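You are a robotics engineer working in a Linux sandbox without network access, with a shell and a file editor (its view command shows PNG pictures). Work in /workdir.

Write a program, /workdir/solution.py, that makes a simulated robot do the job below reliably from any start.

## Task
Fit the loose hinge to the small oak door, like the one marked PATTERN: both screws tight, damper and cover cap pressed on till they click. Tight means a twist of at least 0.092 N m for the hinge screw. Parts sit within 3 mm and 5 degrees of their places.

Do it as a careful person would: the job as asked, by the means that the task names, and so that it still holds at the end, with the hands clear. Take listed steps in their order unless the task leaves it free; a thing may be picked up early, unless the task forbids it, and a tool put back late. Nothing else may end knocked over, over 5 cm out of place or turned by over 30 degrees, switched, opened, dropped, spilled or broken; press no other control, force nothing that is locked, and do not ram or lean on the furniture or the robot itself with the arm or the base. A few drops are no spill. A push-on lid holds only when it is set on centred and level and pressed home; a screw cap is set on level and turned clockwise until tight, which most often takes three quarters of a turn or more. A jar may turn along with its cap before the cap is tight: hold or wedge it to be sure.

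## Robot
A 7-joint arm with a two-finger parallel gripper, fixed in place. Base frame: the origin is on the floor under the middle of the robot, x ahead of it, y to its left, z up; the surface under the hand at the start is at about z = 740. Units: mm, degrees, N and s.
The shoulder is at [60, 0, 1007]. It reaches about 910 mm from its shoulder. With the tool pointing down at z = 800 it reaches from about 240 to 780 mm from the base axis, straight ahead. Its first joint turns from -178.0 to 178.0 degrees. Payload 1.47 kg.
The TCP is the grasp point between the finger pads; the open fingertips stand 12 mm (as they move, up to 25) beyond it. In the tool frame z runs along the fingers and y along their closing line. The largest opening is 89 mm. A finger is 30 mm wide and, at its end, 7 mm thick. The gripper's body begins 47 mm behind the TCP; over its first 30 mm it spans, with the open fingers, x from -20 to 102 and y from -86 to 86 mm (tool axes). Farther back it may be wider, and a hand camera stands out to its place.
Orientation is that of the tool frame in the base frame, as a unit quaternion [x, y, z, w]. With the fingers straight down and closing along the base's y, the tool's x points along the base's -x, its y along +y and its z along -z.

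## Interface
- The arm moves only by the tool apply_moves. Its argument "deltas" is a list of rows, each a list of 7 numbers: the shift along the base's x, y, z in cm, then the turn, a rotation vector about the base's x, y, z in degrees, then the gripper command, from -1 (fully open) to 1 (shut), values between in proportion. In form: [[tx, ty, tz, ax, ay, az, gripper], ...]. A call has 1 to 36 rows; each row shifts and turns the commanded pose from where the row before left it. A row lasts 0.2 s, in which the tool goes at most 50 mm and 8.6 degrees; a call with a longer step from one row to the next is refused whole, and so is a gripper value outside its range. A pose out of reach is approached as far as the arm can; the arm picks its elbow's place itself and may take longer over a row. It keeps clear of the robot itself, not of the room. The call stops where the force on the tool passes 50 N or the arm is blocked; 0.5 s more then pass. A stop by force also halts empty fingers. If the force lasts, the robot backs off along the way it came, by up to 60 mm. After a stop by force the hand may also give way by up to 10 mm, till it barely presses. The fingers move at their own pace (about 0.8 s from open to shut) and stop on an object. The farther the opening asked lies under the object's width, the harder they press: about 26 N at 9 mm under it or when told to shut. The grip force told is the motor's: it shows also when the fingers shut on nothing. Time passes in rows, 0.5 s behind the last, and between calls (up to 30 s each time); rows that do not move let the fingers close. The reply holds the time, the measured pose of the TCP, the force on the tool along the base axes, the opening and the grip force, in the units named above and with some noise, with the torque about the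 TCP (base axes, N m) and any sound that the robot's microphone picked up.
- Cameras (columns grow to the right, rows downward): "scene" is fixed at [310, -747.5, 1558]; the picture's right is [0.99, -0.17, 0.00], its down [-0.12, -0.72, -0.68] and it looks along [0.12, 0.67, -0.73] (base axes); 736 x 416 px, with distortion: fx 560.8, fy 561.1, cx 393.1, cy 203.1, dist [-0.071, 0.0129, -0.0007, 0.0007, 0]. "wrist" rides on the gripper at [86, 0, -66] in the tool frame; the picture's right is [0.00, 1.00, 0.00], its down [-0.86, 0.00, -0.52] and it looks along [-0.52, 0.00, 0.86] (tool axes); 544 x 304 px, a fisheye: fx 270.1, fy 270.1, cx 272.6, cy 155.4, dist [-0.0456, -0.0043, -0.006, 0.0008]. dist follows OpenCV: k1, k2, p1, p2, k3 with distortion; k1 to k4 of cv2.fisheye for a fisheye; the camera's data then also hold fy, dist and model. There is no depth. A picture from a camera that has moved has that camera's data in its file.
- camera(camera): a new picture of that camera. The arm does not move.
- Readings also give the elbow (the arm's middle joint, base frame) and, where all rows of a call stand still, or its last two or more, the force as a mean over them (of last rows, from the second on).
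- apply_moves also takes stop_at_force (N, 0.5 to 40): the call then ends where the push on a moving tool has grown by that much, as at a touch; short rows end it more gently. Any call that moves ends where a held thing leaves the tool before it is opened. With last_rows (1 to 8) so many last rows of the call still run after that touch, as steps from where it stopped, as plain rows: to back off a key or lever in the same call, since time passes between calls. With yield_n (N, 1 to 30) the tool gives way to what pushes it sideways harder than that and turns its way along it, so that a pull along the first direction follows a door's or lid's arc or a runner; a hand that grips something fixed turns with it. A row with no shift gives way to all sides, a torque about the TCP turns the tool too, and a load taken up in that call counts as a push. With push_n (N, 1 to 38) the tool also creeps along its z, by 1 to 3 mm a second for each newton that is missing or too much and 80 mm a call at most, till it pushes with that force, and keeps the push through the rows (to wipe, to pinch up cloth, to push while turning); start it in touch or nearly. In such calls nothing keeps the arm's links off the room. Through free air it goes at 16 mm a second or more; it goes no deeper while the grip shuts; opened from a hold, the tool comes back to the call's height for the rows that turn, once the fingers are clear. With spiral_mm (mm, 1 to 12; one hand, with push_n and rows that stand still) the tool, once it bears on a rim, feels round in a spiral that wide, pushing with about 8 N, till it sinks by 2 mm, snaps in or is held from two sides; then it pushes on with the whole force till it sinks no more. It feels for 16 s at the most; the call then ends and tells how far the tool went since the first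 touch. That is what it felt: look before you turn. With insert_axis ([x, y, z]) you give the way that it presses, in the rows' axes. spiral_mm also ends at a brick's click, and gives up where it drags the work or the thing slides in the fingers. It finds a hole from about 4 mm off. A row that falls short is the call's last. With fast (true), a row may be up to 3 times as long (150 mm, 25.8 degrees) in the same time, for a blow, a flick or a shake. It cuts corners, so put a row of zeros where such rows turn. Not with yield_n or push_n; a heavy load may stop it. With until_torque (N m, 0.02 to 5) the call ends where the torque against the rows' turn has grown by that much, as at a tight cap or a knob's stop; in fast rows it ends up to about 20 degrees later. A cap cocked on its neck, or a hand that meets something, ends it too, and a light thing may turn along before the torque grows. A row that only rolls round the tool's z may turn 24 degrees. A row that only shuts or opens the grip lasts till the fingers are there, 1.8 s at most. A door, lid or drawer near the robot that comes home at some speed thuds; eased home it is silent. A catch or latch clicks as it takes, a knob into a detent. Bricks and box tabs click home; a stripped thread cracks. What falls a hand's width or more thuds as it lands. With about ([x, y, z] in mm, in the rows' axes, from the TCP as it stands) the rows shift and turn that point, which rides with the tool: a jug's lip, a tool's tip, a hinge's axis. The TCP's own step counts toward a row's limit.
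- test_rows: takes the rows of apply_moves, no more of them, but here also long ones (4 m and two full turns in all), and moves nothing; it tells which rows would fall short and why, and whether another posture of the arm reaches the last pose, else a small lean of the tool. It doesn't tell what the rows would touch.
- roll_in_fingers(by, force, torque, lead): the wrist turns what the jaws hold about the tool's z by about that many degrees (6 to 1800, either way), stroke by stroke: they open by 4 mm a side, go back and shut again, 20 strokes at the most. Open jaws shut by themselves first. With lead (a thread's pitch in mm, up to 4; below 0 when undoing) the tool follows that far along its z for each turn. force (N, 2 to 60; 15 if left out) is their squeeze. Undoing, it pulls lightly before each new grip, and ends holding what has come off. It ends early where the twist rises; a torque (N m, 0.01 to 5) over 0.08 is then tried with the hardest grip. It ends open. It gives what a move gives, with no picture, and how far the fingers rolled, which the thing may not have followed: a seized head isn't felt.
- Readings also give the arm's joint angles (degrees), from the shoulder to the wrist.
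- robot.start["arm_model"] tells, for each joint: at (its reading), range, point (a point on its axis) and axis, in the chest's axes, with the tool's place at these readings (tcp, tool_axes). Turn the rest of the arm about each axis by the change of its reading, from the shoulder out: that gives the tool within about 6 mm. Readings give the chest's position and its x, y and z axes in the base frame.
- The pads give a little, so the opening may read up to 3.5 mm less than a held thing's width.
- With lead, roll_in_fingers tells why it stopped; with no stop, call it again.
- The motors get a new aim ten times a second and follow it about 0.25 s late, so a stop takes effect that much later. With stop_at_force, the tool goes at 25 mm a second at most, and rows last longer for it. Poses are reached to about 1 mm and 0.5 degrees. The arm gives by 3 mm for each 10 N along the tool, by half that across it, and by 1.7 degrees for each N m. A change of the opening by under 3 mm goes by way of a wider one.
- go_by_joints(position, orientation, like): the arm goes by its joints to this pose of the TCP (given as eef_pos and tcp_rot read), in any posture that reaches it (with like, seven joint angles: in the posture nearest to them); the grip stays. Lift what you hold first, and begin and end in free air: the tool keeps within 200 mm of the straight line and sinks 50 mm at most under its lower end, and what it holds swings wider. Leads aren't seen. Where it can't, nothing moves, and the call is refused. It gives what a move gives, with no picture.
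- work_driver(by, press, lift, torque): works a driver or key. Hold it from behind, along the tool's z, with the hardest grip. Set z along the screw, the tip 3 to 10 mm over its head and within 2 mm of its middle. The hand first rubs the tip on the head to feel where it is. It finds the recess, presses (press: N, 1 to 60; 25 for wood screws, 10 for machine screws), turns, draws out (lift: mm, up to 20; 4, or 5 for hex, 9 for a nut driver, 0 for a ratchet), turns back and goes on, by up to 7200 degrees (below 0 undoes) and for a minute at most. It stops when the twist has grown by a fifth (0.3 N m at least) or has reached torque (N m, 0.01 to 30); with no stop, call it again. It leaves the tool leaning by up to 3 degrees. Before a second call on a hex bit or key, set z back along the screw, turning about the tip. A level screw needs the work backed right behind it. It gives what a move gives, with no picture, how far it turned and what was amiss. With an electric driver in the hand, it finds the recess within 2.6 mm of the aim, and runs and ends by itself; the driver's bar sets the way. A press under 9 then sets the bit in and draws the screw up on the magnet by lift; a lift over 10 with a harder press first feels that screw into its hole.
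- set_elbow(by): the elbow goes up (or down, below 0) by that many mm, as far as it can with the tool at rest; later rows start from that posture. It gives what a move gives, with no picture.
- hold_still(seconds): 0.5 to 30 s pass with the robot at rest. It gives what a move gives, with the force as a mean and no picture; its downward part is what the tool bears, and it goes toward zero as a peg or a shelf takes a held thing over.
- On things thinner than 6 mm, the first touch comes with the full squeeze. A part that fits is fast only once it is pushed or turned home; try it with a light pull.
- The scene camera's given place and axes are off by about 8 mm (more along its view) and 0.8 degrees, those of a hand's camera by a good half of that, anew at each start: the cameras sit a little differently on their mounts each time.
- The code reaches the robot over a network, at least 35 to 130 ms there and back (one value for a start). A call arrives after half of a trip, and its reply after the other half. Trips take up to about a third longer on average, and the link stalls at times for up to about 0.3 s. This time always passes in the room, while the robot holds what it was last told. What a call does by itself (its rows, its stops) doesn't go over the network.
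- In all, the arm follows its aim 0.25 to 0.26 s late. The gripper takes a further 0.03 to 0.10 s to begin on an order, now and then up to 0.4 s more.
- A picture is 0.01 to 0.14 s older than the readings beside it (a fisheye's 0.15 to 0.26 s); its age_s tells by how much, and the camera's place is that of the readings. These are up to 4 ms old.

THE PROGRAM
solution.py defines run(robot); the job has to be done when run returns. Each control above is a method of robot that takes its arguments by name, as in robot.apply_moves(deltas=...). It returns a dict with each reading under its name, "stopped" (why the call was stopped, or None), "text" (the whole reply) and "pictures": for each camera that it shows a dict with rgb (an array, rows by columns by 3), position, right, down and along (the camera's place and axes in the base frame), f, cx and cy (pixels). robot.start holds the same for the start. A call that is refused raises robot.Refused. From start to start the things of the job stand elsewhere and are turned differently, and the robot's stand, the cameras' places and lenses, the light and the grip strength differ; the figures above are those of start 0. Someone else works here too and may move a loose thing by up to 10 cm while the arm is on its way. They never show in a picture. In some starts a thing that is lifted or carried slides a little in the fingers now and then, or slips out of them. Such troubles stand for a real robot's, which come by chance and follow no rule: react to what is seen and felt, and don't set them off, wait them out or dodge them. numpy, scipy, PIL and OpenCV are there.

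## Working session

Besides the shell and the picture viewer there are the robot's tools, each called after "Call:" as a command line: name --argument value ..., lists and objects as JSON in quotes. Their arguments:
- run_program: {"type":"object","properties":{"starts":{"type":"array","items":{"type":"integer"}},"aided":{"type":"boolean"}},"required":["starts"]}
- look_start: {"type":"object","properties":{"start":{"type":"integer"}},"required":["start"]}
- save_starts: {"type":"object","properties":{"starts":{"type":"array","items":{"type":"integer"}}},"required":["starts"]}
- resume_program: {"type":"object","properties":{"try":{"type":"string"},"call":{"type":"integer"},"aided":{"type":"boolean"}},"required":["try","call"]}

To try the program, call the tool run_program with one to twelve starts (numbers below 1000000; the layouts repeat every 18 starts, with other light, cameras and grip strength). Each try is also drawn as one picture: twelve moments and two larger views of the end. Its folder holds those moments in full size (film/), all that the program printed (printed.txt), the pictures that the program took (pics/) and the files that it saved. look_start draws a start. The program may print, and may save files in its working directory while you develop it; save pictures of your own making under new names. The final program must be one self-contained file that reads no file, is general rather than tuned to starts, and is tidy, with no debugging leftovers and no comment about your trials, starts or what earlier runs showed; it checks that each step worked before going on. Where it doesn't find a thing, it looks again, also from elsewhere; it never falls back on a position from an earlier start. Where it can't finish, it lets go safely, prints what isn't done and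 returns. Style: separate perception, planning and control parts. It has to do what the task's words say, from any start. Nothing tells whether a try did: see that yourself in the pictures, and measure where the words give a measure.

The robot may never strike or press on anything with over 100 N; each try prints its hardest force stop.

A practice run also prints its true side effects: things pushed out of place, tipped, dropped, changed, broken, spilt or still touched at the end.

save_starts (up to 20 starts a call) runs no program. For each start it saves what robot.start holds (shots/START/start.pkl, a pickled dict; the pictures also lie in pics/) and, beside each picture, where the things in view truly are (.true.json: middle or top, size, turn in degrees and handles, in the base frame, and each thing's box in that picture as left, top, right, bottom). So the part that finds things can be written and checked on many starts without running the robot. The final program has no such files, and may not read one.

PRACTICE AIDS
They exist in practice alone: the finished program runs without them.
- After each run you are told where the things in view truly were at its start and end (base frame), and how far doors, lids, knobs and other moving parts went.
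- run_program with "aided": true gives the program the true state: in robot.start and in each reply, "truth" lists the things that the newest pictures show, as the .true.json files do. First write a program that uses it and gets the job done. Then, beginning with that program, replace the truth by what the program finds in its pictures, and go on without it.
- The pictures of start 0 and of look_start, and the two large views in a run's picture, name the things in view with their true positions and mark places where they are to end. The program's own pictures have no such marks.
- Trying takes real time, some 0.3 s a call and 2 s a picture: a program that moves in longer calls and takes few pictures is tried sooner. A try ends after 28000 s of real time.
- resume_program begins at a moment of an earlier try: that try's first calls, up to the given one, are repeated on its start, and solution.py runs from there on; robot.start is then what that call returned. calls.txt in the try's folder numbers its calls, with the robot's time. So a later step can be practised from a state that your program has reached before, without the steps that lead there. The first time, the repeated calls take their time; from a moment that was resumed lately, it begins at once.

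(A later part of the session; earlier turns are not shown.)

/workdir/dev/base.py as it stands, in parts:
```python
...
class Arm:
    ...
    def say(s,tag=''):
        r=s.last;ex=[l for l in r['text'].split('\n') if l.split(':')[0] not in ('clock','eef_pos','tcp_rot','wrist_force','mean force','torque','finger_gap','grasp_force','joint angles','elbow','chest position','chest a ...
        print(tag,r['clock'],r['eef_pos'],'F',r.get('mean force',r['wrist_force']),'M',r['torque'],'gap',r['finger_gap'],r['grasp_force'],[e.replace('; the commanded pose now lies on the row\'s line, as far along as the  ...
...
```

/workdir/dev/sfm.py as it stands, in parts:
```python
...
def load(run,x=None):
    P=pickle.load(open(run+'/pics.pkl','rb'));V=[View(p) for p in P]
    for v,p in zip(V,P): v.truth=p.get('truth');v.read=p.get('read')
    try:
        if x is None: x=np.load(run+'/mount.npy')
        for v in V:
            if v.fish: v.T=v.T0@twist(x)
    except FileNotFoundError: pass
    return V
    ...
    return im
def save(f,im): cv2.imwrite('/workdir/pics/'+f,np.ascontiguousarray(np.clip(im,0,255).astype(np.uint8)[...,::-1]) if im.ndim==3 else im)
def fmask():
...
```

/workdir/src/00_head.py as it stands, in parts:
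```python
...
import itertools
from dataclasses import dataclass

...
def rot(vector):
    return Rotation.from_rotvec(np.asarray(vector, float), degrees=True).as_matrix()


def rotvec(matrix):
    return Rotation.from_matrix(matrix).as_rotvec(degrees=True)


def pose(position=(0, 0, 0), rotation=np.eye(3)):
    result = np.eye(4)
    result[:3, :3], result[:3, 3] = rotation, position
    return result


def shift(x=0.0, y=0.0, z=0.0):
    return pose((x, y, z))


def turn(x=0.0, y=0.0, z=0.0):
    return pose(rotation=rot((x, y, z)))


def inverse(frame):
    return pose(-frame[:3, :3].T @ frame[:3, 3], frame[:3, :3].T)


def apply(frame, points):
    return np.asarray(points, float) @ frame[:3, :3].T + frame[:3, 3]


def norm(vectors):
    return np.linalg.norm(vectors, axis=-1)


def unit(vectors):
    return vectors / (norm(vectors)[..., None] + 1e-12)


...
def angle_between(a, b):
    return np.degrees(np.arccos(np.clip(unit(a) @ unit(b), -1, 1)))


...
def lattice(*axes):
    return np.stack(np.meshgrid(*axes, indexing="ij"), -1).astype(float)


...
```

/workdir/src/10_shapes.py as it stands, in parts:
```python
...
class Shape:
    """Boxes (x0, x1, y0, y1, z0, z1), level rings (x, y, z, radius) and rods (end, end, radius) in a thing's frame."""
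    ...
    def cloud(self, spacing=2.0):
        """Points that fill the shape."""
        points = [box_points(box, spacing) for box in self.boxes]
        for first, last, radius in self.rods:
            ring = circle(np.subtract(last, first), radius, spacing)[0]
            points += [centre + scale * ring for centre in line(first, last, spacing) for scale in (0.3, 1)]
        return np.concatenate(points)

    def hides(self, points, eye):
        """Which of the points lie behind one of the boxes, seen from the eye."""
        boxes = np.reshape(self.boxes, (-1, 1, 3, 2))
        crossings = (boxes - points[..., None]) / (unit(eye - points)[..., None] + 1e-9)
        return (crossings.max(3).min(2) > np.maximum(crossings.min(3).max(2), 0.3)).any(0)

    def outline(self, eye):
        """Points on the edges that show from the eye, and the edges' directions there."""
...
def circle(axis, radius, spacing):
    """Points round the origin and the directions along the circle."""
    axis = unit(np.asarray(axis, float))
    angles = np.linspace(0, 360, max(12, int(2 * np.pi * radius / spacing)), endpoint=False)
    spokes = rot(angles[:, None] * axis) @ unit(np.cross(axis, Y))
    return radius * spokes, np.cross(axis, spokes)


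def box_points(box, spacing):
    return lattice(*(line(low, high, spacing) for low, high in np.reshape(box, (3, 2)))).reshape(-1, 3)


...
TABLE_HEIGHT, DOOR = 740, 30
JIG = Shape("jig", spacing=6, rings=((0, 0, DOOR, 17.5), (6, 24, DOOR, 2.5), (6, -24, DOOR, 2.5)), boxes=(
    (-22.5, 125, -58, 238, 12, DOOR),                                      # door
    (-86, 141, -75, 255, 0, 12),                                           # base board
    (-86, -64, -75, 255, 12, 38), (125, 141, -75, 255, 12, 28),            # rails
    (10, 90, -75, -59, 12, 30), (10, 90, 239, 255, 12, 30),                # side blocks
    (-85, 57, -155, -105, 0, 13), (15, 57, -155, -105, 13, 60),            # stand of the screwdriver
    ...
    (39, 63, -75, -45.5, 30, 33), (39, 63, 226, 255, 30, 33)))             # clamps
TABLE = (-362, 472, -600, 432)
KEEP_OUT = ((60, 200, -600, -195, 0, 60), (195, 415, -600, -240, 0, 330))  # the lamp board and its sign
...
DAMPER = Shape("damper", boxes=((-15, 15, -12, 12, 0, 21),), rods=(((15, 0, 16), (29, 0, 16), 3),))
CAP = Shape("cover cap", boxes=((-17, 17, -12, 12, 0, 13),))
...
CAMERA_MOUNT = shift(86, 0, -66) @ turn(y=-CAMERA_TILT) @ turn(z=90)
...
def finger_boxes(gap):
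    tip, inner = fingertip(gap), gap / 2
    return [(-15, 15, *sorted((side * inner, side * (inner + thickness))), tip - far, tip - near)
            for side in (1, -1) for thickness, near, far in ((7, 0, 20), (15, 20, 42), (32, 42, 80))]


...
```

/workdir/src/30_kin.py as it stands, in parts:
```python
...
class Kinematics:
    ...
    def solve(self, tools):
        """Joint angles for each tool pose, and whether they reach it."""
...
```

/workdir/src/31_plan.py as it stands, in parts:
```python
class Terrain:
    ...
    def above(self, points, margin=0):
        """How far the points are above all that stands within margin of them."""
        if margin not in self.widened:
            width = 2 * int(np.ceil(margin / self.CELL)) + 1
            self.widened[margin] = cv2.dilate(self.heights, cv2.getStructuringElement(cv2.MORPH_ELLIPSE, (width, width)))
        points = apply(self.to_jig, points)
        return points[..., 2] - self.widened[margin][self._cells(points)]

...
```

```bash
cd /workdir && cat > src/20_view.py <<'E'
# ======================================================================================================================
# Perception
# ======================================================================================================================

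def blur(image, sigma):
    return cv2.GaussianBlur(image, (0, 0), sigma)


def pick(image, pixels):
    """The image's values at pixel positions; zero outside of it."""
    flat = pixels.reshape(-1, 2).astype(np.float32)
    rows = np.pad(flat, ((0, 1024 - len(flat) % 1024), (0, 0))).reshape(-1, 1024, 2)
    values = cv2.remap(image, rows, None, cv2.INTER_LINEAR).reshape(-1, *image.shape[2:])
    return values[:len(flat)].reshape(pixels.shape[:-1] + image.shape[2:])


def doubled(directions):
    """Unit directions in a picture with their angle doubled, which makes opposite ones alike."""
    return np.stack([directions[..., 0] ** 2 - directions[..., 1] ** 2, 2 * directions.prod(-1)], -1)


class View:
    """A picture with its camera; for the hand's camera also the tool's pose, the mount and the finger gap."""

    def __init__(self, picture, tcp=None, mount=CAMERA_MOUNT, gap=None):
        self.rgb, self.mount, self.gap = picture["rgb"], mount, gap
        self.focal, self.centre = np.array([picture["f"], picture["fy"]]), np.array([picture["cx"], picture["cy"]])
        self.distortion, self.fisheye = np.array(picture["dist"]), picture["model"] == "fisheye"
        axes = rot(rotvec(np.array([picture["right"], picture["down"], picture["along"]]).T))
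        self.tool = pose(picture["position"], axes) @ inverse(CAMERA_MOUNT)
        if tcp is not None:
            self.tool[:3, 3] = tcp

    @property
    def frame(self):
        return self.tool @ self.mount

    @property
    def eye(self):
        return self.frame[:3, 3]

    def pixels(self, points):
        """Where points given in the camera's own frame show."""
        k, sideways = self.distortion, points[..., :2]
        radius = np.hypot(points[..., :1], points[..., 1:2]) + 1e-9
        angle = np.minimum(np.arctan2(radius, points[..., 2:]), 1.3)
        if self.fisheye:
            ideal = sideways * (angle / radius * np.polyval([*k[::-1], 1], angle ** 2))
        else:
            flat, square = sideways * np.tan(angle) / radius, np.tan(angle) ** 2
            ideal = flat * (np.polyval([k[4], k[1], k[0], 1], square) + 2 * flat @ k[[3, 2], None]) + square * k[[3, 2]]
        return ideal * self.focal + self.centre

    def project(self, points):
        return self.pixels(apply(inverse(self.frame), points))

    def sample(self, image, points):
        return pick(image, self.project(points))

    def scale(self, point):
        """Pixels per mm at a point."""
        return self.focal[0] / norm(point - self.eye)

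    @cached_property
    def open(self):
        """1 where the room shows, 0 on the fingers and beyond the lens."""
        mask = np.full(self.rgb.shape[:2], not self.fisheye, np.uint8)
        if self.fisheye:
            cv2.circle(mask, np.rint(self.centre).astype(int), int(0.99 * self.focal[0]), 1, -1)
            for box in finger_boxes(self.gap):
                corners = self.pixels(apply(inverse(self.mount), box_points(box, 15)))
                cv2.fillConvexPoly(mask, cv2.convexHull(np.rint(corners).astype(np.int32)), 0)
        return cv2.erode(mask, np.ones((3, 3)), borderValue=0).astype(np.float32)

    @cached_property
    def colours(self):
        """Logarithmic brightness, yellowness and redness."""
        red, green, blue = np.log(blur(self.rgb.astype(np.float32), 0.6) + 12).transpose(2, 0, 1)
        return np.dstack([(red + green + blue) / 3, green - blue, red - green])

    @cached_property
    def edges(self):
        """The doubled direction across the edge at each pixel, scaled by how much it stands out from its neighbours."""
        along_x, along_y = (cv2.Scharr(self.colours, -1, *order, scale=1 / 32) for order in ((1, 0), (0, 1)))
        strength = (along_x ** 2 + along_y ** 2).sum(2)
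        field = np.dstack([(along_x ** 2 - along_y ** 2).sum(2), 2 * (along_x * along_y).sum(2)])
        return field * (self.open / np.sqrt((strength + 2e-4) * (blur(strength, 2.5) + 4e-4)))[..., None]


def nudge(frame, step, pivot=np.zeros(3)):
    """The frame shifted by step[:3] and turned by step[3:6] about the pivot, all in its own axes."""
    rotation = rot(step[3:6])
    return frame @ pose(step[:3] + pivot - rotation @ pivot, rotation)


def traced(shape, frame, view):
    """The shape's edge points in sight, their pixels and the directions across the edges in the picture."""
    points, directions = shape.outline(apply(inverse(frame), view.eye))
    pixels = view.project(apply(frame, points))
    across = unit(view.project(apply(frame, points + 0.1 * directions)) - pixels) @ [[0, 1], [-1, 0]]
    shown = pick(view.open, pixels) > 0.5
    return points[shown], pixels[shown], across[shown]


def edge_scores(shape, frames, views, slack=0.0):
    """How well the shape's edges match the pictures, for frames that lie near each other; slack is in mm."""
    frames = np.asarray(frames)
    middle, total, count = frames[len(frames) // 2], np.zeros(len(frames)), 20
    for view in views:
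        points, _, across = traced(shape, middle, view)
        sigma = slack * view.scale(middle[:3, 3])
        field = blur(view.edges, sigma) * np.hypot(1, sigma).astype(np.float32) if slack else view.edges
        seen = inverse(view.frame) @ frames
        pixels = view.pixels(points @ seen[:, :3, :3].transpose(0, 2, 1) + seen[:, None, :3, 3])
        total += np.einsum("fpk,pk->f", pick(field, pixels), doubled(across))
        count += len(points)
    return total / count


def match_edges(shape, frame, view, reach):
    """For each edge point, the picture's edge within about reach pixels: points, normals, line offsets and weights."""
    points, pixels, across = traced(shape, frame, view)
    steps = np.arange(-2 * reach - 1, 2 * reach + 1.1, 0.5)
    profile = np.einsum("psk,pk->ps", pick(view.edges, pixels[:, None] + steps[:, None] * across[:, None]), doubled(across))
    before, here, after = profile[:, :-4], profile[:, 2:-2], profile[:, 4:]
    peaks = np.minimum(here, 1.2) * (here >= np.maximum(profile[:, 1:-3], profile[:, 3:-1])) * (here > 0.15)
    best = np.arange(len(points)), np.argmax(peaks * np.exp(-0.5 * (steps[2:-2] / reach) ** 2), 1)
    between = np.clip((after - before) / np.maximum(4 * here - 2 * after - 2 * before, 1e-3), -0.5, 0.5)
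    return points, across, (pixels * across).sum(1) + steps[2:-2][best[1]] + between[best], peaks[best]


def align(shape, frame, views, spread, reaches=(4, 3, 2, 1.5, 1, 1), mount_spread=np.zeros(6)):
    """Pull the shape's edges onto those in the pictures. The spreads say how far frame and mount may be off.

    Returns the frame and the correction of the camera's mount.
    """
    spread, pivot = np.r_[spread, mount_spread], shape.middle
    free, step = np.flatnonzero(spread), np.zeros(12)

    def seen_as(view, step):
        return view.frame @ inverse(nudge(view.frame, step[6:])) @ nudge(frame, step, pivot)

    def errors(step):
        return np.concatenate([(view.project(apply(seen_as(view, step), points)) * across).sum(1) - offsets
                               for view, (points, across, offsets, _) in zip(views, matches)])

    for reach in reaches:
        matches = [match_edges(shape, seen_as(view, step), view, reach) for view in views]
        trust, error = np.concatenate([match[3] for match in matches]), errors(step)
        slopes = np.stack([(errors(step + 0.01 * np.eye(12)[k]) - error) / 0.01 for k in free], 1)
        change = np.zeros(len(free))
        for _ in range(4):
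            weighted = slopes.T * trust / (1 + ((error + slopes @ change) / (0.6 * reach)) ** 2) / 2
            change = -np.linalg.solve(weighted @ slopes + np.diag(spread[free] ** -2.0),
                                      weighted @ error + step[free] / spread[free] ** 2)
        step[free] += change
    return nudge(frame, step, pivot), nudge(np.eye(4), step[6:])


def guess_jig(views):
    """The two likeliest frames of the jig, from the colours of its pine frame and its oak door seen from above."""
    cell, half, centre = 6.0, 56, np.array([30.0, 95, 0])
    ground = lattice(*[np.arange(-1200, 1200, cell)] * 2, [TABLE_HEIGHT + 22])[:, :, 0]
    tints, cover = 0, 0.3
    for view in views:
        shown = view.sample(view.open, ground)
        tint = view.sample(blur(view.colours, 1), ground)[..., 1:] * (shown[..., None] * np.float32([1, 1.5]))
        tints += np.clip(tint - blur(tint, 12) * (shown / (blur(shown, 12) + 1e-3))[..., None], -0.25, 0.25)
        cover += shown[..., None]
    x, y = np.moveaxis(lattice(*[np.arange(-half, half + 1) * cell] * 2) + centre[:2], -1, 0)
    template = np.zeros((*x.shape, 2), np.float32)
    for box in JIG.boxes[::-1]:
        template[(x > box[0]) & (x < box[1]) & (y > box[2]) & (y < box[3])] = (0.35, 0.5) if box is JIG.boxes[0] else (0.55, 0.35)
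    template = blur(template, 0.8) - blur(template, 5)
    found = []
    for heading in range(0, 360, 4):
        turned = cv2.warpAffine(template, cv2.getRotationMatrix2D((half, half), heading, 1), x.shape)
        _, score, _, (column, row) = cv2.minMaxLoc(cv2.matchTemplate(tints / cover, turned, cv2.TM_CCORR))
        place = shift(*ground[row + half, column + half, :2], TABLE_HEIGHT)
        found.append((score, place @ turn(z=heading) @ pose(-centre)))
    frames = [frame for _, frame in sorted(found, key=lambda entry: -entry[0])]
    return frames[0], next(frame for frame in frames if angle_between(frame[:3, 0], frames[0][:3, 0]) > 25)


def find_jig(views):
    """The jig's frame, the correction of the camera's mount, and how well the edges match with both."""
    results = []
    for guess in guess_jig(views):
        frames = [nudge(guess, np.array([x, y, 0, 0, 0, heading]), JIG.middle)
                  for x, y, heading in itertools.product(range(-15, 16, 5), range(-15, 16, 5), (-3, -1.5, 0, 1.5, 3))]
        results += zip(edge_scores(JIG, frames, views, slack=4), frames)
    return calibrate(max(results, key=lambda entry: entry[0])[1], views, (8, 6, 4, 3, 2, 1.5, 1))


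def calibrate(jig, views, reaches):
    """Fit the jig's frame and the camera's mount together; the views take the new mount."""
    jig, correction = align(JIG, jig, views, (10, 10, 5, 0, 0, 3), reaches, (5, 5, 5, 1, 1, 1))
    for view in views:
        view.mount = view.mount @ correction
    return jig, edge_scores(JIG, [jig], views)[0]


E
sed -i 's/^from dataclasses import dataclass/from dataclasses import dataclass\nfrom functools import cached_property/' src/00_head.py
python3 - <<'E'
s=open('/workdir/src/10_shapes.py').read()
s=s.replace('''    def hides(self''','''    @cached_property
    def middle(self):
        points = self.cloud(20)
        return (points.min(0) + points.max(0)) / 2

    def hides(self''')
open('/workdir/src/10_shapes.py','w').write(s)
E
cat > dev/lab.py <<'E'
import glob,pickle,time,sys,os
for f in sorted(glob.glob('/workdir/src/[0-8]*.py')): exec(compile(open(f).read(),f,'exec'))
np.set_printoptions(precision=2,suppress=True,linewidth=200)
RUN={int(d.split('start')[1]):d for d in sorted(glob.glob('/workdir/runs/01[789]_*'))}
def load(run,cal=True):
    run=RUN.get(run,run);V=[];jig=None;mount=CAMERA_MOUNT
    if cal: jig,mount=pickle.load(open(run+'/cal.pkl','rb'))
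    for p in pickle.load(open(run+'/pics.pkl','rb')):
        if p['model']!='fisheye': continue
        v=View(p,p['read']['eef_pos'],mount,p['read']['finger_gap']);v.tag=p.get('tag');v.truth=p.get('truth');V.append(v)
    return V,jig
def crop(v,c,half,size=300,draw=(),img=None,gamma=.75):
    "crop of +-half mm round point c, with shapes drawn"
    p=v.project(np.asarray(c,float));s=size/(2*half*v.scale(c));M=np.array([[s,0,size/2-s*p[0]],[0,s,size/2-s*p[1]]])
    im=cv2.warpAffine((255*(v.rgb/255.)**gamma).astype(np.uint8) if img is None else img,M,(size,size),flags=cv2.INTER_CUBIC)
    if im.ndim==2: im=np.dstack([im]*3)
    for (sh,fr),col in zip(draw,[(255,0,0),(0,255,0),(255,255,0),(0,255,255)]*9):
        for q in traced(sh,fr,v)[1]*s+M[:,2]: cv2.circle(im,(int(q[0]*16),int(q[1]*16)),9,col,-1,cv2.LINE_8,4)
    return im
def label(im,t): cv2.putText(im,str(t),(2,12),0,.42,(255,255,0),1);return im
def sheet(ims,cols,name='m.png'):
    ims=list(ims)
    while len(ims)%cols: ims.append(ims[0]*0)
    cv2.imwrite('/workdir/pics/'+name,np.vstack([np.hstack(ims[i:i+cols]) for i in range(0,len(ims),cols)])[...,::-1])
def show(T): return np.r_[T[:3,3],Rotation.from_matrix(T[:3,:3]).as_euler('ZYX',degrees=True)]
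def groups(V):
    "close-up triples with the truth of their thing"
    V=[v for v in V if v.tag not in('survey','hole','driver')];out=[]
    for v in V:
        ts=[t for t in v.truth if t['name']==v.tag]
        if not ts: continue
        t=min(ts,key=lambda t:norm(v.project(t['centre'])-v.centre))
        if norm(v.project(t['centre'])-v.centre)>60: continue
        if out and out[-1][0]['centre']==t['centre']: out[-1][1].append(v)
        else: out.append((t,[v]))
    return [o for o in out if len(o[1])>1]
E
cat > t.py <<'E'
import sys;sys.path.insert(0,'dev')
from lab import *
for i in sorted(RUN):
    V,_=load(i,False);t0=time.time()
    jig,s=find_jig(V[:4]);m=V[0].mount;t1=time.time()
    for v in V: v.mount=m
    W=[v for v in V if v.tag in('survey','hole')]
    j2,s2=calibrate(jig,W,(3,2,1.5,1,1))
    print(i,'%.1f %.1f %.2f %.2f'%(t1-t0,time.time()-t1,s,s2),show(jig)[:4],show(j2)[:4],show(inverse(CAMERA_MOUNT)@m),show(inverse(CAMERA_MOUNT)@W[0].mount))
    pickle.dump((j2,W[0].mount),open(RUN[i]+'/cal.pkl','wb'))
E
python3 t.py
```

```text
0 1.7 1.4 1.07 1.01 [ 604.46 -325.96  739.      0.08] [ 604.16 -325.79  739.51   -0.02] [ 3.24 -1.7   4.69 -0.75 -0.73 -0.15] [ 3.62 -0.83  4.64 -0.64 -0.8  -0.05]
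1 1.6 1.4 1.06 0.99 [691.91 231.84 740.15  44.8 ] [692.24 231.98 740.13  44.99] [ 1.06  0.07  3.24  0.27 -0.14 -0.1 ] [-0.72  0.4   3.77  0.15  0.12 -0.03]
2 1.6 1.5 1.09 1.01 [604.27  24.81 739.65   0.08] [604.1   24.77 740.68  -0.01] [ 1.04 -1.94 -6.09 -0.45  0.58 -0.18] [ 1.97 -1.94 -6.8  -0.39  0.43 -0.24]
3 1.6 1.3 1.07 1.07 [675.21 404.09 740.86  89.77] [675.47 404.34 740.48  89.99] [-1.1  -2.85 -5.32  0.53  0.17  0.14] [-0.6  -2.24 -4.96  0.28  0.11  0.24]
4 1.6 1.3 1.16 1.06 [ 603.39 -375.15  739.96   -0.26] [ 603.82 -375.42  740.26    0.02] [-1.82 -1.64  7.93  0.31  0.27 -0.33] [-2.31 -1.85  8.02  0.05  0.35 -0.36]
5 1.5 1.3 1.14 1.03 [621.5  303.54 739.96  44.8 ] [621.83 303.41 740.31  44.98] [ 0.82  0.94  7.37 -0.06  0.5  -0.32] [ 0.71  0.52  7.48 -0.23  0.54 -0.39]
6 1.6 1.3 1.12 1.04 [553.81 275.05 739.38  -0.22] [554.17 274.91 740.23  -0.01] [ 4.56 -0.04  2.92 -0.14  0.02  0.13] [ 3.67  0.13  2.27 -0.28  0.14  0.12]
7 1.6 1.3 1.11 1.02 [ 553.58 -124.84  739.85   -0.24] [ 554.01 -125.26  740.42   -0.02] [ 1.08 -0.92 -1.95 -0.06 -0.53 -0.38] [-0.23 -1.52 -2.26 -0.18 -0.31 -0.48]
8 1.5 1.3 1.07 1.00 [374.36 603.88 739.91  89.82] [374.65 604.02 740.84  90.01] [ 2.88  4.22 -0.41 -0.02  0.1  -0.06] [ 2.9   3.73 -0.86 -0.23  0.11 -0.18]
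9 1.5 1.3 1.11 1.03 [ 603.5  -275.2   739.59   -0.3 ] [ 603.93 -275.43  739.97   -0.04] [-2.41 -1.54  1.14  0.    0.07 -0.06] [-2.86 -2.25  1.13 -0.24  0.15 -0.17]
10 1.6 1.3 1.10 1.04 [ 553.64 -175.15  740.23   -0.24] [ 553.9  -175.3   740.24   -0.03] [ 0.69  2.47 -5.01 -0.24  0.29 -0.23] [-0.54  2.32 -4.96 -0.39  0.47 -0.24]
11 1.5 1.3 1.07 1.01 [ 605.03 -275.04  739.5    -0.03] [ 604.76 -275.02  740.31   -0.01] [-3.26 -2.88 -1.85  0.18 -0.15 -0.96] [-3.35 -3.05 -2.1   0.16 -0.14 -1.04]
12 1.5 1.3 1.13 1.04 [ 553.8  -124.91  739.71   -0.25] [ 554.16 -125.21  740.38   -0.01] [ 2.92 -1.02  8.69  0.04 -0.32  0.09] [ 1.56 -1.37  8.47 -0.11 -0.1   0.02]
13 1.6 1.5 1.13 1.01 [ 603.42 -324.83  740.3    -0.25] [ 603.96 -325.03  740.57    0.05] [-0.76 -3.16 12.92 -0.04  0.37 -0.23] [-1.92 -3.71 12.99 -0.29  0.53 -0.32]
14 1.5 1.4 1.08 1.03 [ 233.02 -622.06  739.8   -45.08] [ 232.95 -621.98  740.32  -44.99] [ 0.32 -0.02  1.64  0.5   0.44 -0.16] [ 0.06  0.25  1.66  0.41  0.47 -0.16]
15 1.7 1.4 1.05 1.05 [ 692.72 -262.72  740.11   44.84] [ 692.54 -262.73  740.23   44.96] [-1.4   1.3  -3.75  0.21 -0.05 -0.29] [-1.09  2.64 -3.63  0.12 -0.09 -0.12]
17 1.7 1.3 1.14 1.05 [ 553.94 -175.3   740.58   -0.05] [ 554.17 -175.43  740.48   -0.  ] [ 2.04  0.79  5.81  0.4   0.16 -0.55] [ 0.78  0.85  6.08  0.46  0.33 -0.51]
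```

```bash
cd /workdir && cat >> dev/lab.py <<'E'
def refine_shape(shape,cases,free,reach=1.5,prior=2.,mount=False):
    "cases: (frame, views). Returns the shape's parameter changes with their sigmas."
    nb,nr,nd=len(shape.boxes),len(shape.rings),len(shape.rods);n=6*nb+4*nr+7*nd;H=np.eye(n)/prior**2;g=np.zeros(n)
    for frame,views in cases:
        A=[];Bm=[];E=[];Wt=[]
        for v in views:
            P,N,off,w=match_edges(shape,frame,v,reach)
            if not len(P): continue
            f=lambda Q,fr=frame:(v.project(apply(fr,Q))*N).sum(1)
            e=f(P)-off;d=np.stack([(f(P+.01*a)-f(P))/.01 for a in np.eye(3)],1);J=np.zeros((len(P),n));used=np.zeros(len(P),bool)
            for k,r in enumerate(shape.rings):
                on=(abs(norm(P-r[:3])-r[3])<1e-6)&(abs(P[:,2]-r[2])<1e-6);o=6*nb+4*k;used|=on
                J[on,o:o+3]=d[on];J[on,o+3]=(d*unit(P-r[:3])).sum(1)[on]
            for k,b in enumerate(shape.boxes):
                b=np.reshape(b,(3,2));on=abs(P[:,:,None]-b)<1e-6;ok=(on.any(2).sum(1)==2)&((P>b[:,0]-1e-6)&(P<b[:,1]+1e-6)).all(1)&~used;used|=ok
                J[ok,6*k:6*k+6]=(on*d[:,:,None]).reshape(-1,6)[ok]
            for k,(a,b,r) in enumerate(shape.rods):
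                a=np.array(a,float);u=b-a;t=(P-a)@u/(u@u);q=P-a-t[:,None]*u;on=(abs(norm(q)-r)<1e-6)&(t>-1e-6)&(t<1+1e-6)&~used;o=6*nb+4*nr+7*k;used|=on
                J[on,o:o+7]=np.c_[d*(1-t[:,None]),d*t[:,None],(d*unit(q)).sum(1)][on]
            K=[(f(P,nudge(frame,.01*np.eye(6)[k],shape.middle))-f(P))/.01 for k in free]
            if mount: K+=[(f(P,v.frame@inverse(nudge(v.frame,.01*s))@frame)-f(P))/.01 for s in np.eye(6)]
            A.append(J);Bm.append(np.stack(K,1));E.append(e);Wt.append(w/(1+(e/(.7*reach))**2)/2)
        A,Bm,E,Wt=map(np.concatenate,(A,Bm,E,Wt));s=np.sqrt(Wt)[:,None];A=A*s;Bm=Bm*s;E=E*s[:,0]
        A=A-Bm@np.linalg.lstsq(Bm,A,rcond=None)[0];H+=A.T@A;g+=A.T@E
    x=-np.linalg.solve(H,g);sg=np.sqrt(1/np.diag(H));R=lambda a:tuple(np.round(a,1).tolist())
    new=Shape(shape.name,tuple(R(b+x[6*k:6*k+6]) for k,b in enumerate(shape.boxes)),tuple(R(r+x[6*nb+4*k:][:4]) for k,r in enumerate(shape.rings)),
      tuple((R(a+y[:3]),R(b+y[3:6]),round(float(r+y[6]),1)) for k,(a,b,r) in enumerate(shape.rods) for y in [x[6*nb+4*nr+7*k:]]),shape.spacing)
    for k,b in enumerate(new.boxes): print(shape.boxes[k],b,sg[6*k:6*k+6])
    print(new.rings,new.rods)
    return new
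E
cat > t.py <<'E'
import sys;sys.path.insert(0,'dev')
from lab import *
cases=[]
for i in (0,2,3,8,10,12,15):
    V,jig=load(i);cases.append((jig,[v for v in V if v.tag in('survey','hole','driver','loose cup hinge')]))
new=refine_shape(JIG,cases,[0,1,5],mount=True)
V,jig=load(12)
sheet([crop(V[k],apply(jig,c),h,640,[(JIG,jig)]) for k,c,h in [(0,(0,-40,20),130),(1,(0,-40,20),130),(2,(0,-40,20),130),(3,(0,-40,20),130),(3,(30,240,20),130),(7,(30,240,20),130)]],3)
E
python3 t.py
```

```text
(-22.5, 125, -58, 238, 12, 30) (-22.6, 124.8, -58.1, 238.3, 12.1, 29.9) [0.03 0.03 0.05 0.05 0.12 0.04]
(-86, 141, -75, 255, 0, 12) (-86.2, 141.5, -75.3, 255.4, 1.2, 11.1) [0.05 0.04 0.04 0.04 0.09 0.07]
(-86, -64, -75, 255, 12, 38) (-85.2, -64.5, -74.8, 254.9, 11.9, 37.9) [0.04 0.03 0.09 0.12 0.09 0.05]
(125, 141, -75, 255, 12, 28) (124.7, 140.7, -74.9, 254.9, 12.1, 27.5) [0.05 0.03 0.14 0.14 0.4  0.05]
(10, 90, -75, -59, 12, 30) (10.4, 90.4, -75.0, -59.0, 13.4, 30.3) [0.11 0.13 0.06 0.06 0.7  0.09]
(10, 90, 239, 255, 12, 30) (10.4, 90.4, 238.8, 255.0, 12.7, 30.2) [0.13 0.13 0.08 0.07 0.56 0.08]
(-85, 57, -155, -105, 0, 13) (-84.7, 56.7, -155.3, -104.7, 0.7, 13.2) [0.07 0.08 0.05 0.04 0.1  0.06]
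(15, 57, -155, -105, 13, 60) (15.7, 56.0, -154.9, -104.7, 13.9, 59.9) [0.07 0.07 0.08 0.06 0.36 0.09]
(5, 146, 290, 351, 0, 6) (5.2, 145.9, 289.9, 350.7, 1.1, 5.3) [0.08 0.07 0.05 0.06 0.14 0.07]
(35, 51, 290, 351, 6, 22) (35.3, 50.5, 290.0, 350.6, 6.7, 22.0) [0.07 0.08 0.13 0.15 0.23 0.11]
(39, 63, -75, -45.5, 30, 33) (38.5, 62.7, -75.2, -45.8, 31.7, 33.1) [0.07 0.08 0.09 0.08 0.23 0.1 ]
(39, 63, 226, 255, 30, 33) (38.7, 62.6, 225.7, 255.5, 31.6, 33.0) [0.09 0.1  0.11 0.13 0.2  0.1 ]
((0.2, 0.2, 30.5, 17.0), (6.1, 24.2, 30.5, 2.3), (6.1, -23.9, 30.5, 2.3)) ()
```

View /workdir/pics/m.png

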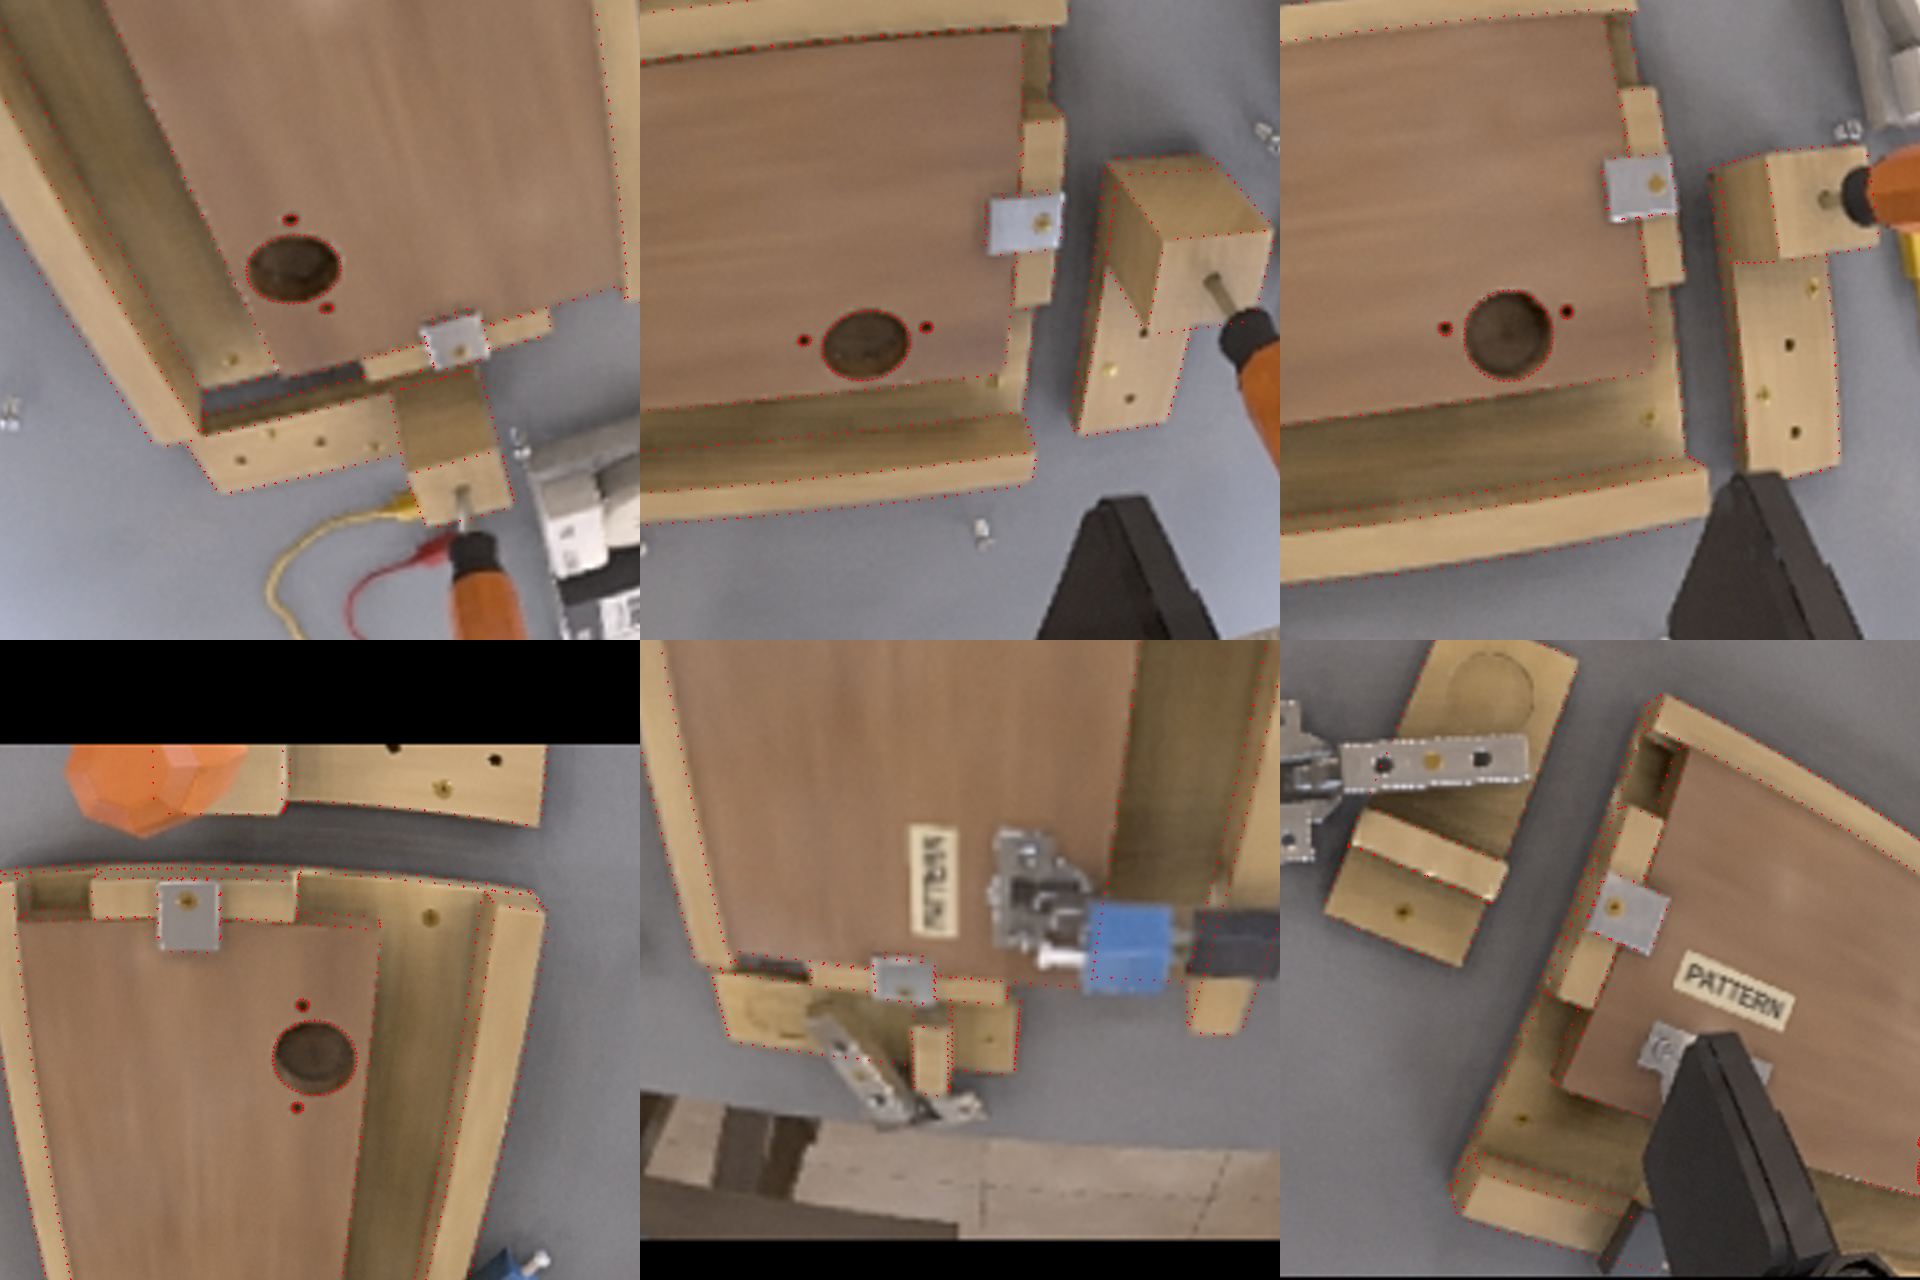

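```bash
cd /workdir && python3 - <<'E'
s=open('/workdir/src/10_shapes.py').read()
a=s.index('JIG = Shape');b=s.index('TABLE = (')
s=s[:a]+'''JIG = Shape("jig", spacing=6, rings=((0, 0, DOOR, 17.1), (6, 24, DOOR, 2.3), (6, -24, DOOR, 2.3)), boxes=(
    (-22.6, 124.8, -58.2, 238.2, 12, DOOR),                                    # door
    (-86, 141.3, -75.3, 255.3, 0.8, 11.5),                                     # base board
    (-85.3, -64.6, -75, 255, 11.5, 37.8), (124.7, 140.7, -75, 255, 11.5, 27.5),  # rails
    (10.3, 90.3, -75, -59, 12, 30), (10.3, 90.3, 238.8, 255, 12, 30),          # side blocks
    (-84.8, 56.5, -155.3, -104.8, 0.5, 13.3), (15.5, 56, -155, -105, 13.3, 60),  # stand of the screwdriver
    (5, 145.8, 290, 350.6, 0.8, 5.5), (35.2, 50.5, 290, 350.5, 6, 22),         # rest for the hinge
    (38.5, 62.5, -75.3, -46, 31, 33), (38.5, 62.5, 225.6, 255.3, 31, 33)))     # clamps
'''+s[b:]
open('/workdir/src/10_shapes.py','w').write(s)
E
cat > t.py <<'E'
import sys;sys.path.insert(0,'dev')
from lab import *
for i in sorted(RUN):
    V,jig=load(i)
    W=[v for v in V if v.tag in('survey','hole')]
    j2,s2=calibrate(jig,W,(1.5,1,1))
    print(i,'%.2f'%s2,show(j2)[:4],show(inverse(CAMERA_MOUNT)@W[0].mount))
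    pickle.dump((j2,W[0].mount),open(RUN[i]+'/cal.pkl','wb'))
ims=[]
for i in (0,3,12,15):
    V,jig=load(i)
    for t,W in groups(V):
        if 'damper' in t['name'] or 'cap' in t['name']:
            sh=DAMPER if 'damper' in t['name'] else CAP
            best=[]
            for a in (0,90,180,270):
                F=shift(*t['centre'][:2],740)@turn(z=t['yaw']+a)@shift(-7.3 if sh is DAMPER else 0)
                F,_=align(sh,F,W,(3,3,0,0,0,5));best.append((edge_scores(sh,[F],W)[0],a,F))
            s,a,F=max(best,key=lambda b:b[0]);print(i,t['name'],t['size'],s,a,show(F))
            ims+=[crop(v,t['centre'],28,320,[(sh,F)]) for v in W[:3]]
sheet(ims,6)
E
python3 t.py
```

```text
0 1.07 [ 604.37 -325.72  739.97   -0.01] [ 3.64 -0.73  4.43 -0.64 -0.79 -0.05]
1 1.06 [692.42 232.3  740.53  45.  ] [-0.76  0.44  3.52  0.15  0.12 -0.04]
2 1.07 [604.46  24.88 740.73  -0.01] [ 1.86 -2.06 -6.76 -0.38  0.44 -0.25]
3 1.14 [675.3  404.63 740.73  90.  ] [-0.72 -2.1  -5.07  0.27  0.13  0.25]
4 1.12 [ 604.15 -375.3   740.51    0.01] [-2.34 -1.75  7.92  0.06  0.35 -0.35]
5 1.09 [621.95 303.62 740.77  44.98] [ 0.71  0.67  7.23 -0.21  0.55 -0.4 ]
6 1.11 [554.42 275.   740.54  -0.01] [ 3.59  0.26  2.15 -0.27  0.15  0.13]
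7 1.09 [ 554.29 -125.12  740.74   -0.01] [-0.4  -1.43 -2.39 -0.17 -0.29 -0.48]
8 1.05 [374.57 604.31 740.98  90.  ] [ 2.81  3.75 -0.91 -0.23  0.13 -0.17]
9 1.07 [ 604.32 -275.31  740.29   -0.01] [-2.86 -2.28  1.06 -0.24  0.15 -0.18]
10 1.10 [ 554.23 -175.2   740.48   -0.02] [-0.57  2.3  -5.01 -0.37  0.48 -0.24]
11 1.07 [ 604.98 -275.01  740.61   -0.02] [-3.42 -2.95 -2.32  0.18 -0.11 -1.04]
12 1.10 [ 554.41 -125.11  740.58   -0.02] [ 1.53 -1.38  8.41 -0.1  -0.1   0.01]
13 1.07 [ 604.33 -324.95  740.76    0.06] [-1.88 -3.87 12.95 -0.29  0.53 -0.35]
14 1.09 [ 233.18 -622.12  740.57  -44.99] [-0.05  0.33  1.53  0.42  0.5  -0.16]
15 1.10 [ 692.77 -262.56  740.34   44.95] [-1.17  2.51 -3.65  0.14 -0.07 -0.11]
17 1.11 [ 554.53 -175.37  740.62   -0.  ] [ 0.88  0.69  6.15  0.47  0.33 -0.53]
0 clip-on damper [24.0, 44.0, 21.0] 0.6489729945509051 90 [ 378.45 -198.3   740.    -99.5     0.      0.  ]
0 hinge cover cap [24.0, 34.0, 13.0] 0.6339076100817108 90 [ 430.18 -142.04  740.     95.15    0.      0.  ]
3 clip-on damper [24.0, 44.0, 21.0] 0.6416254144049635 90 [262.2  623.38 740.   -58.83   0.     0.  ]
3 hinge cover cap [24.0, 34.0, 13.0] 0.6591794154650594 90 [ 566.43  266.21  740.   -133.05    0.      0.  ]
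12 clip-on damper [24.0, 44.0, 21.0] 0.7506639322208652 90 [ 435.93   13.3   740.   -121.76    0.      0.  ]
12 hinge cover cap [24.0, 34.0, 13.0] 0.6898304291420465 90 [755.67 160.22 740.   104.48   0.     0.  ]
15 clip-on damper [24.0, 44.0, 21.0] 0.6846103323879844 90 [ 447.88  -58.87  740.   -164.39    0.      0.  ]
15 hinge cover cap [24.0, 34.0, 13.0] 0.7031122502818672 90 [ 660.08    5.46  740.   -132.79    0.      0.  ]
```

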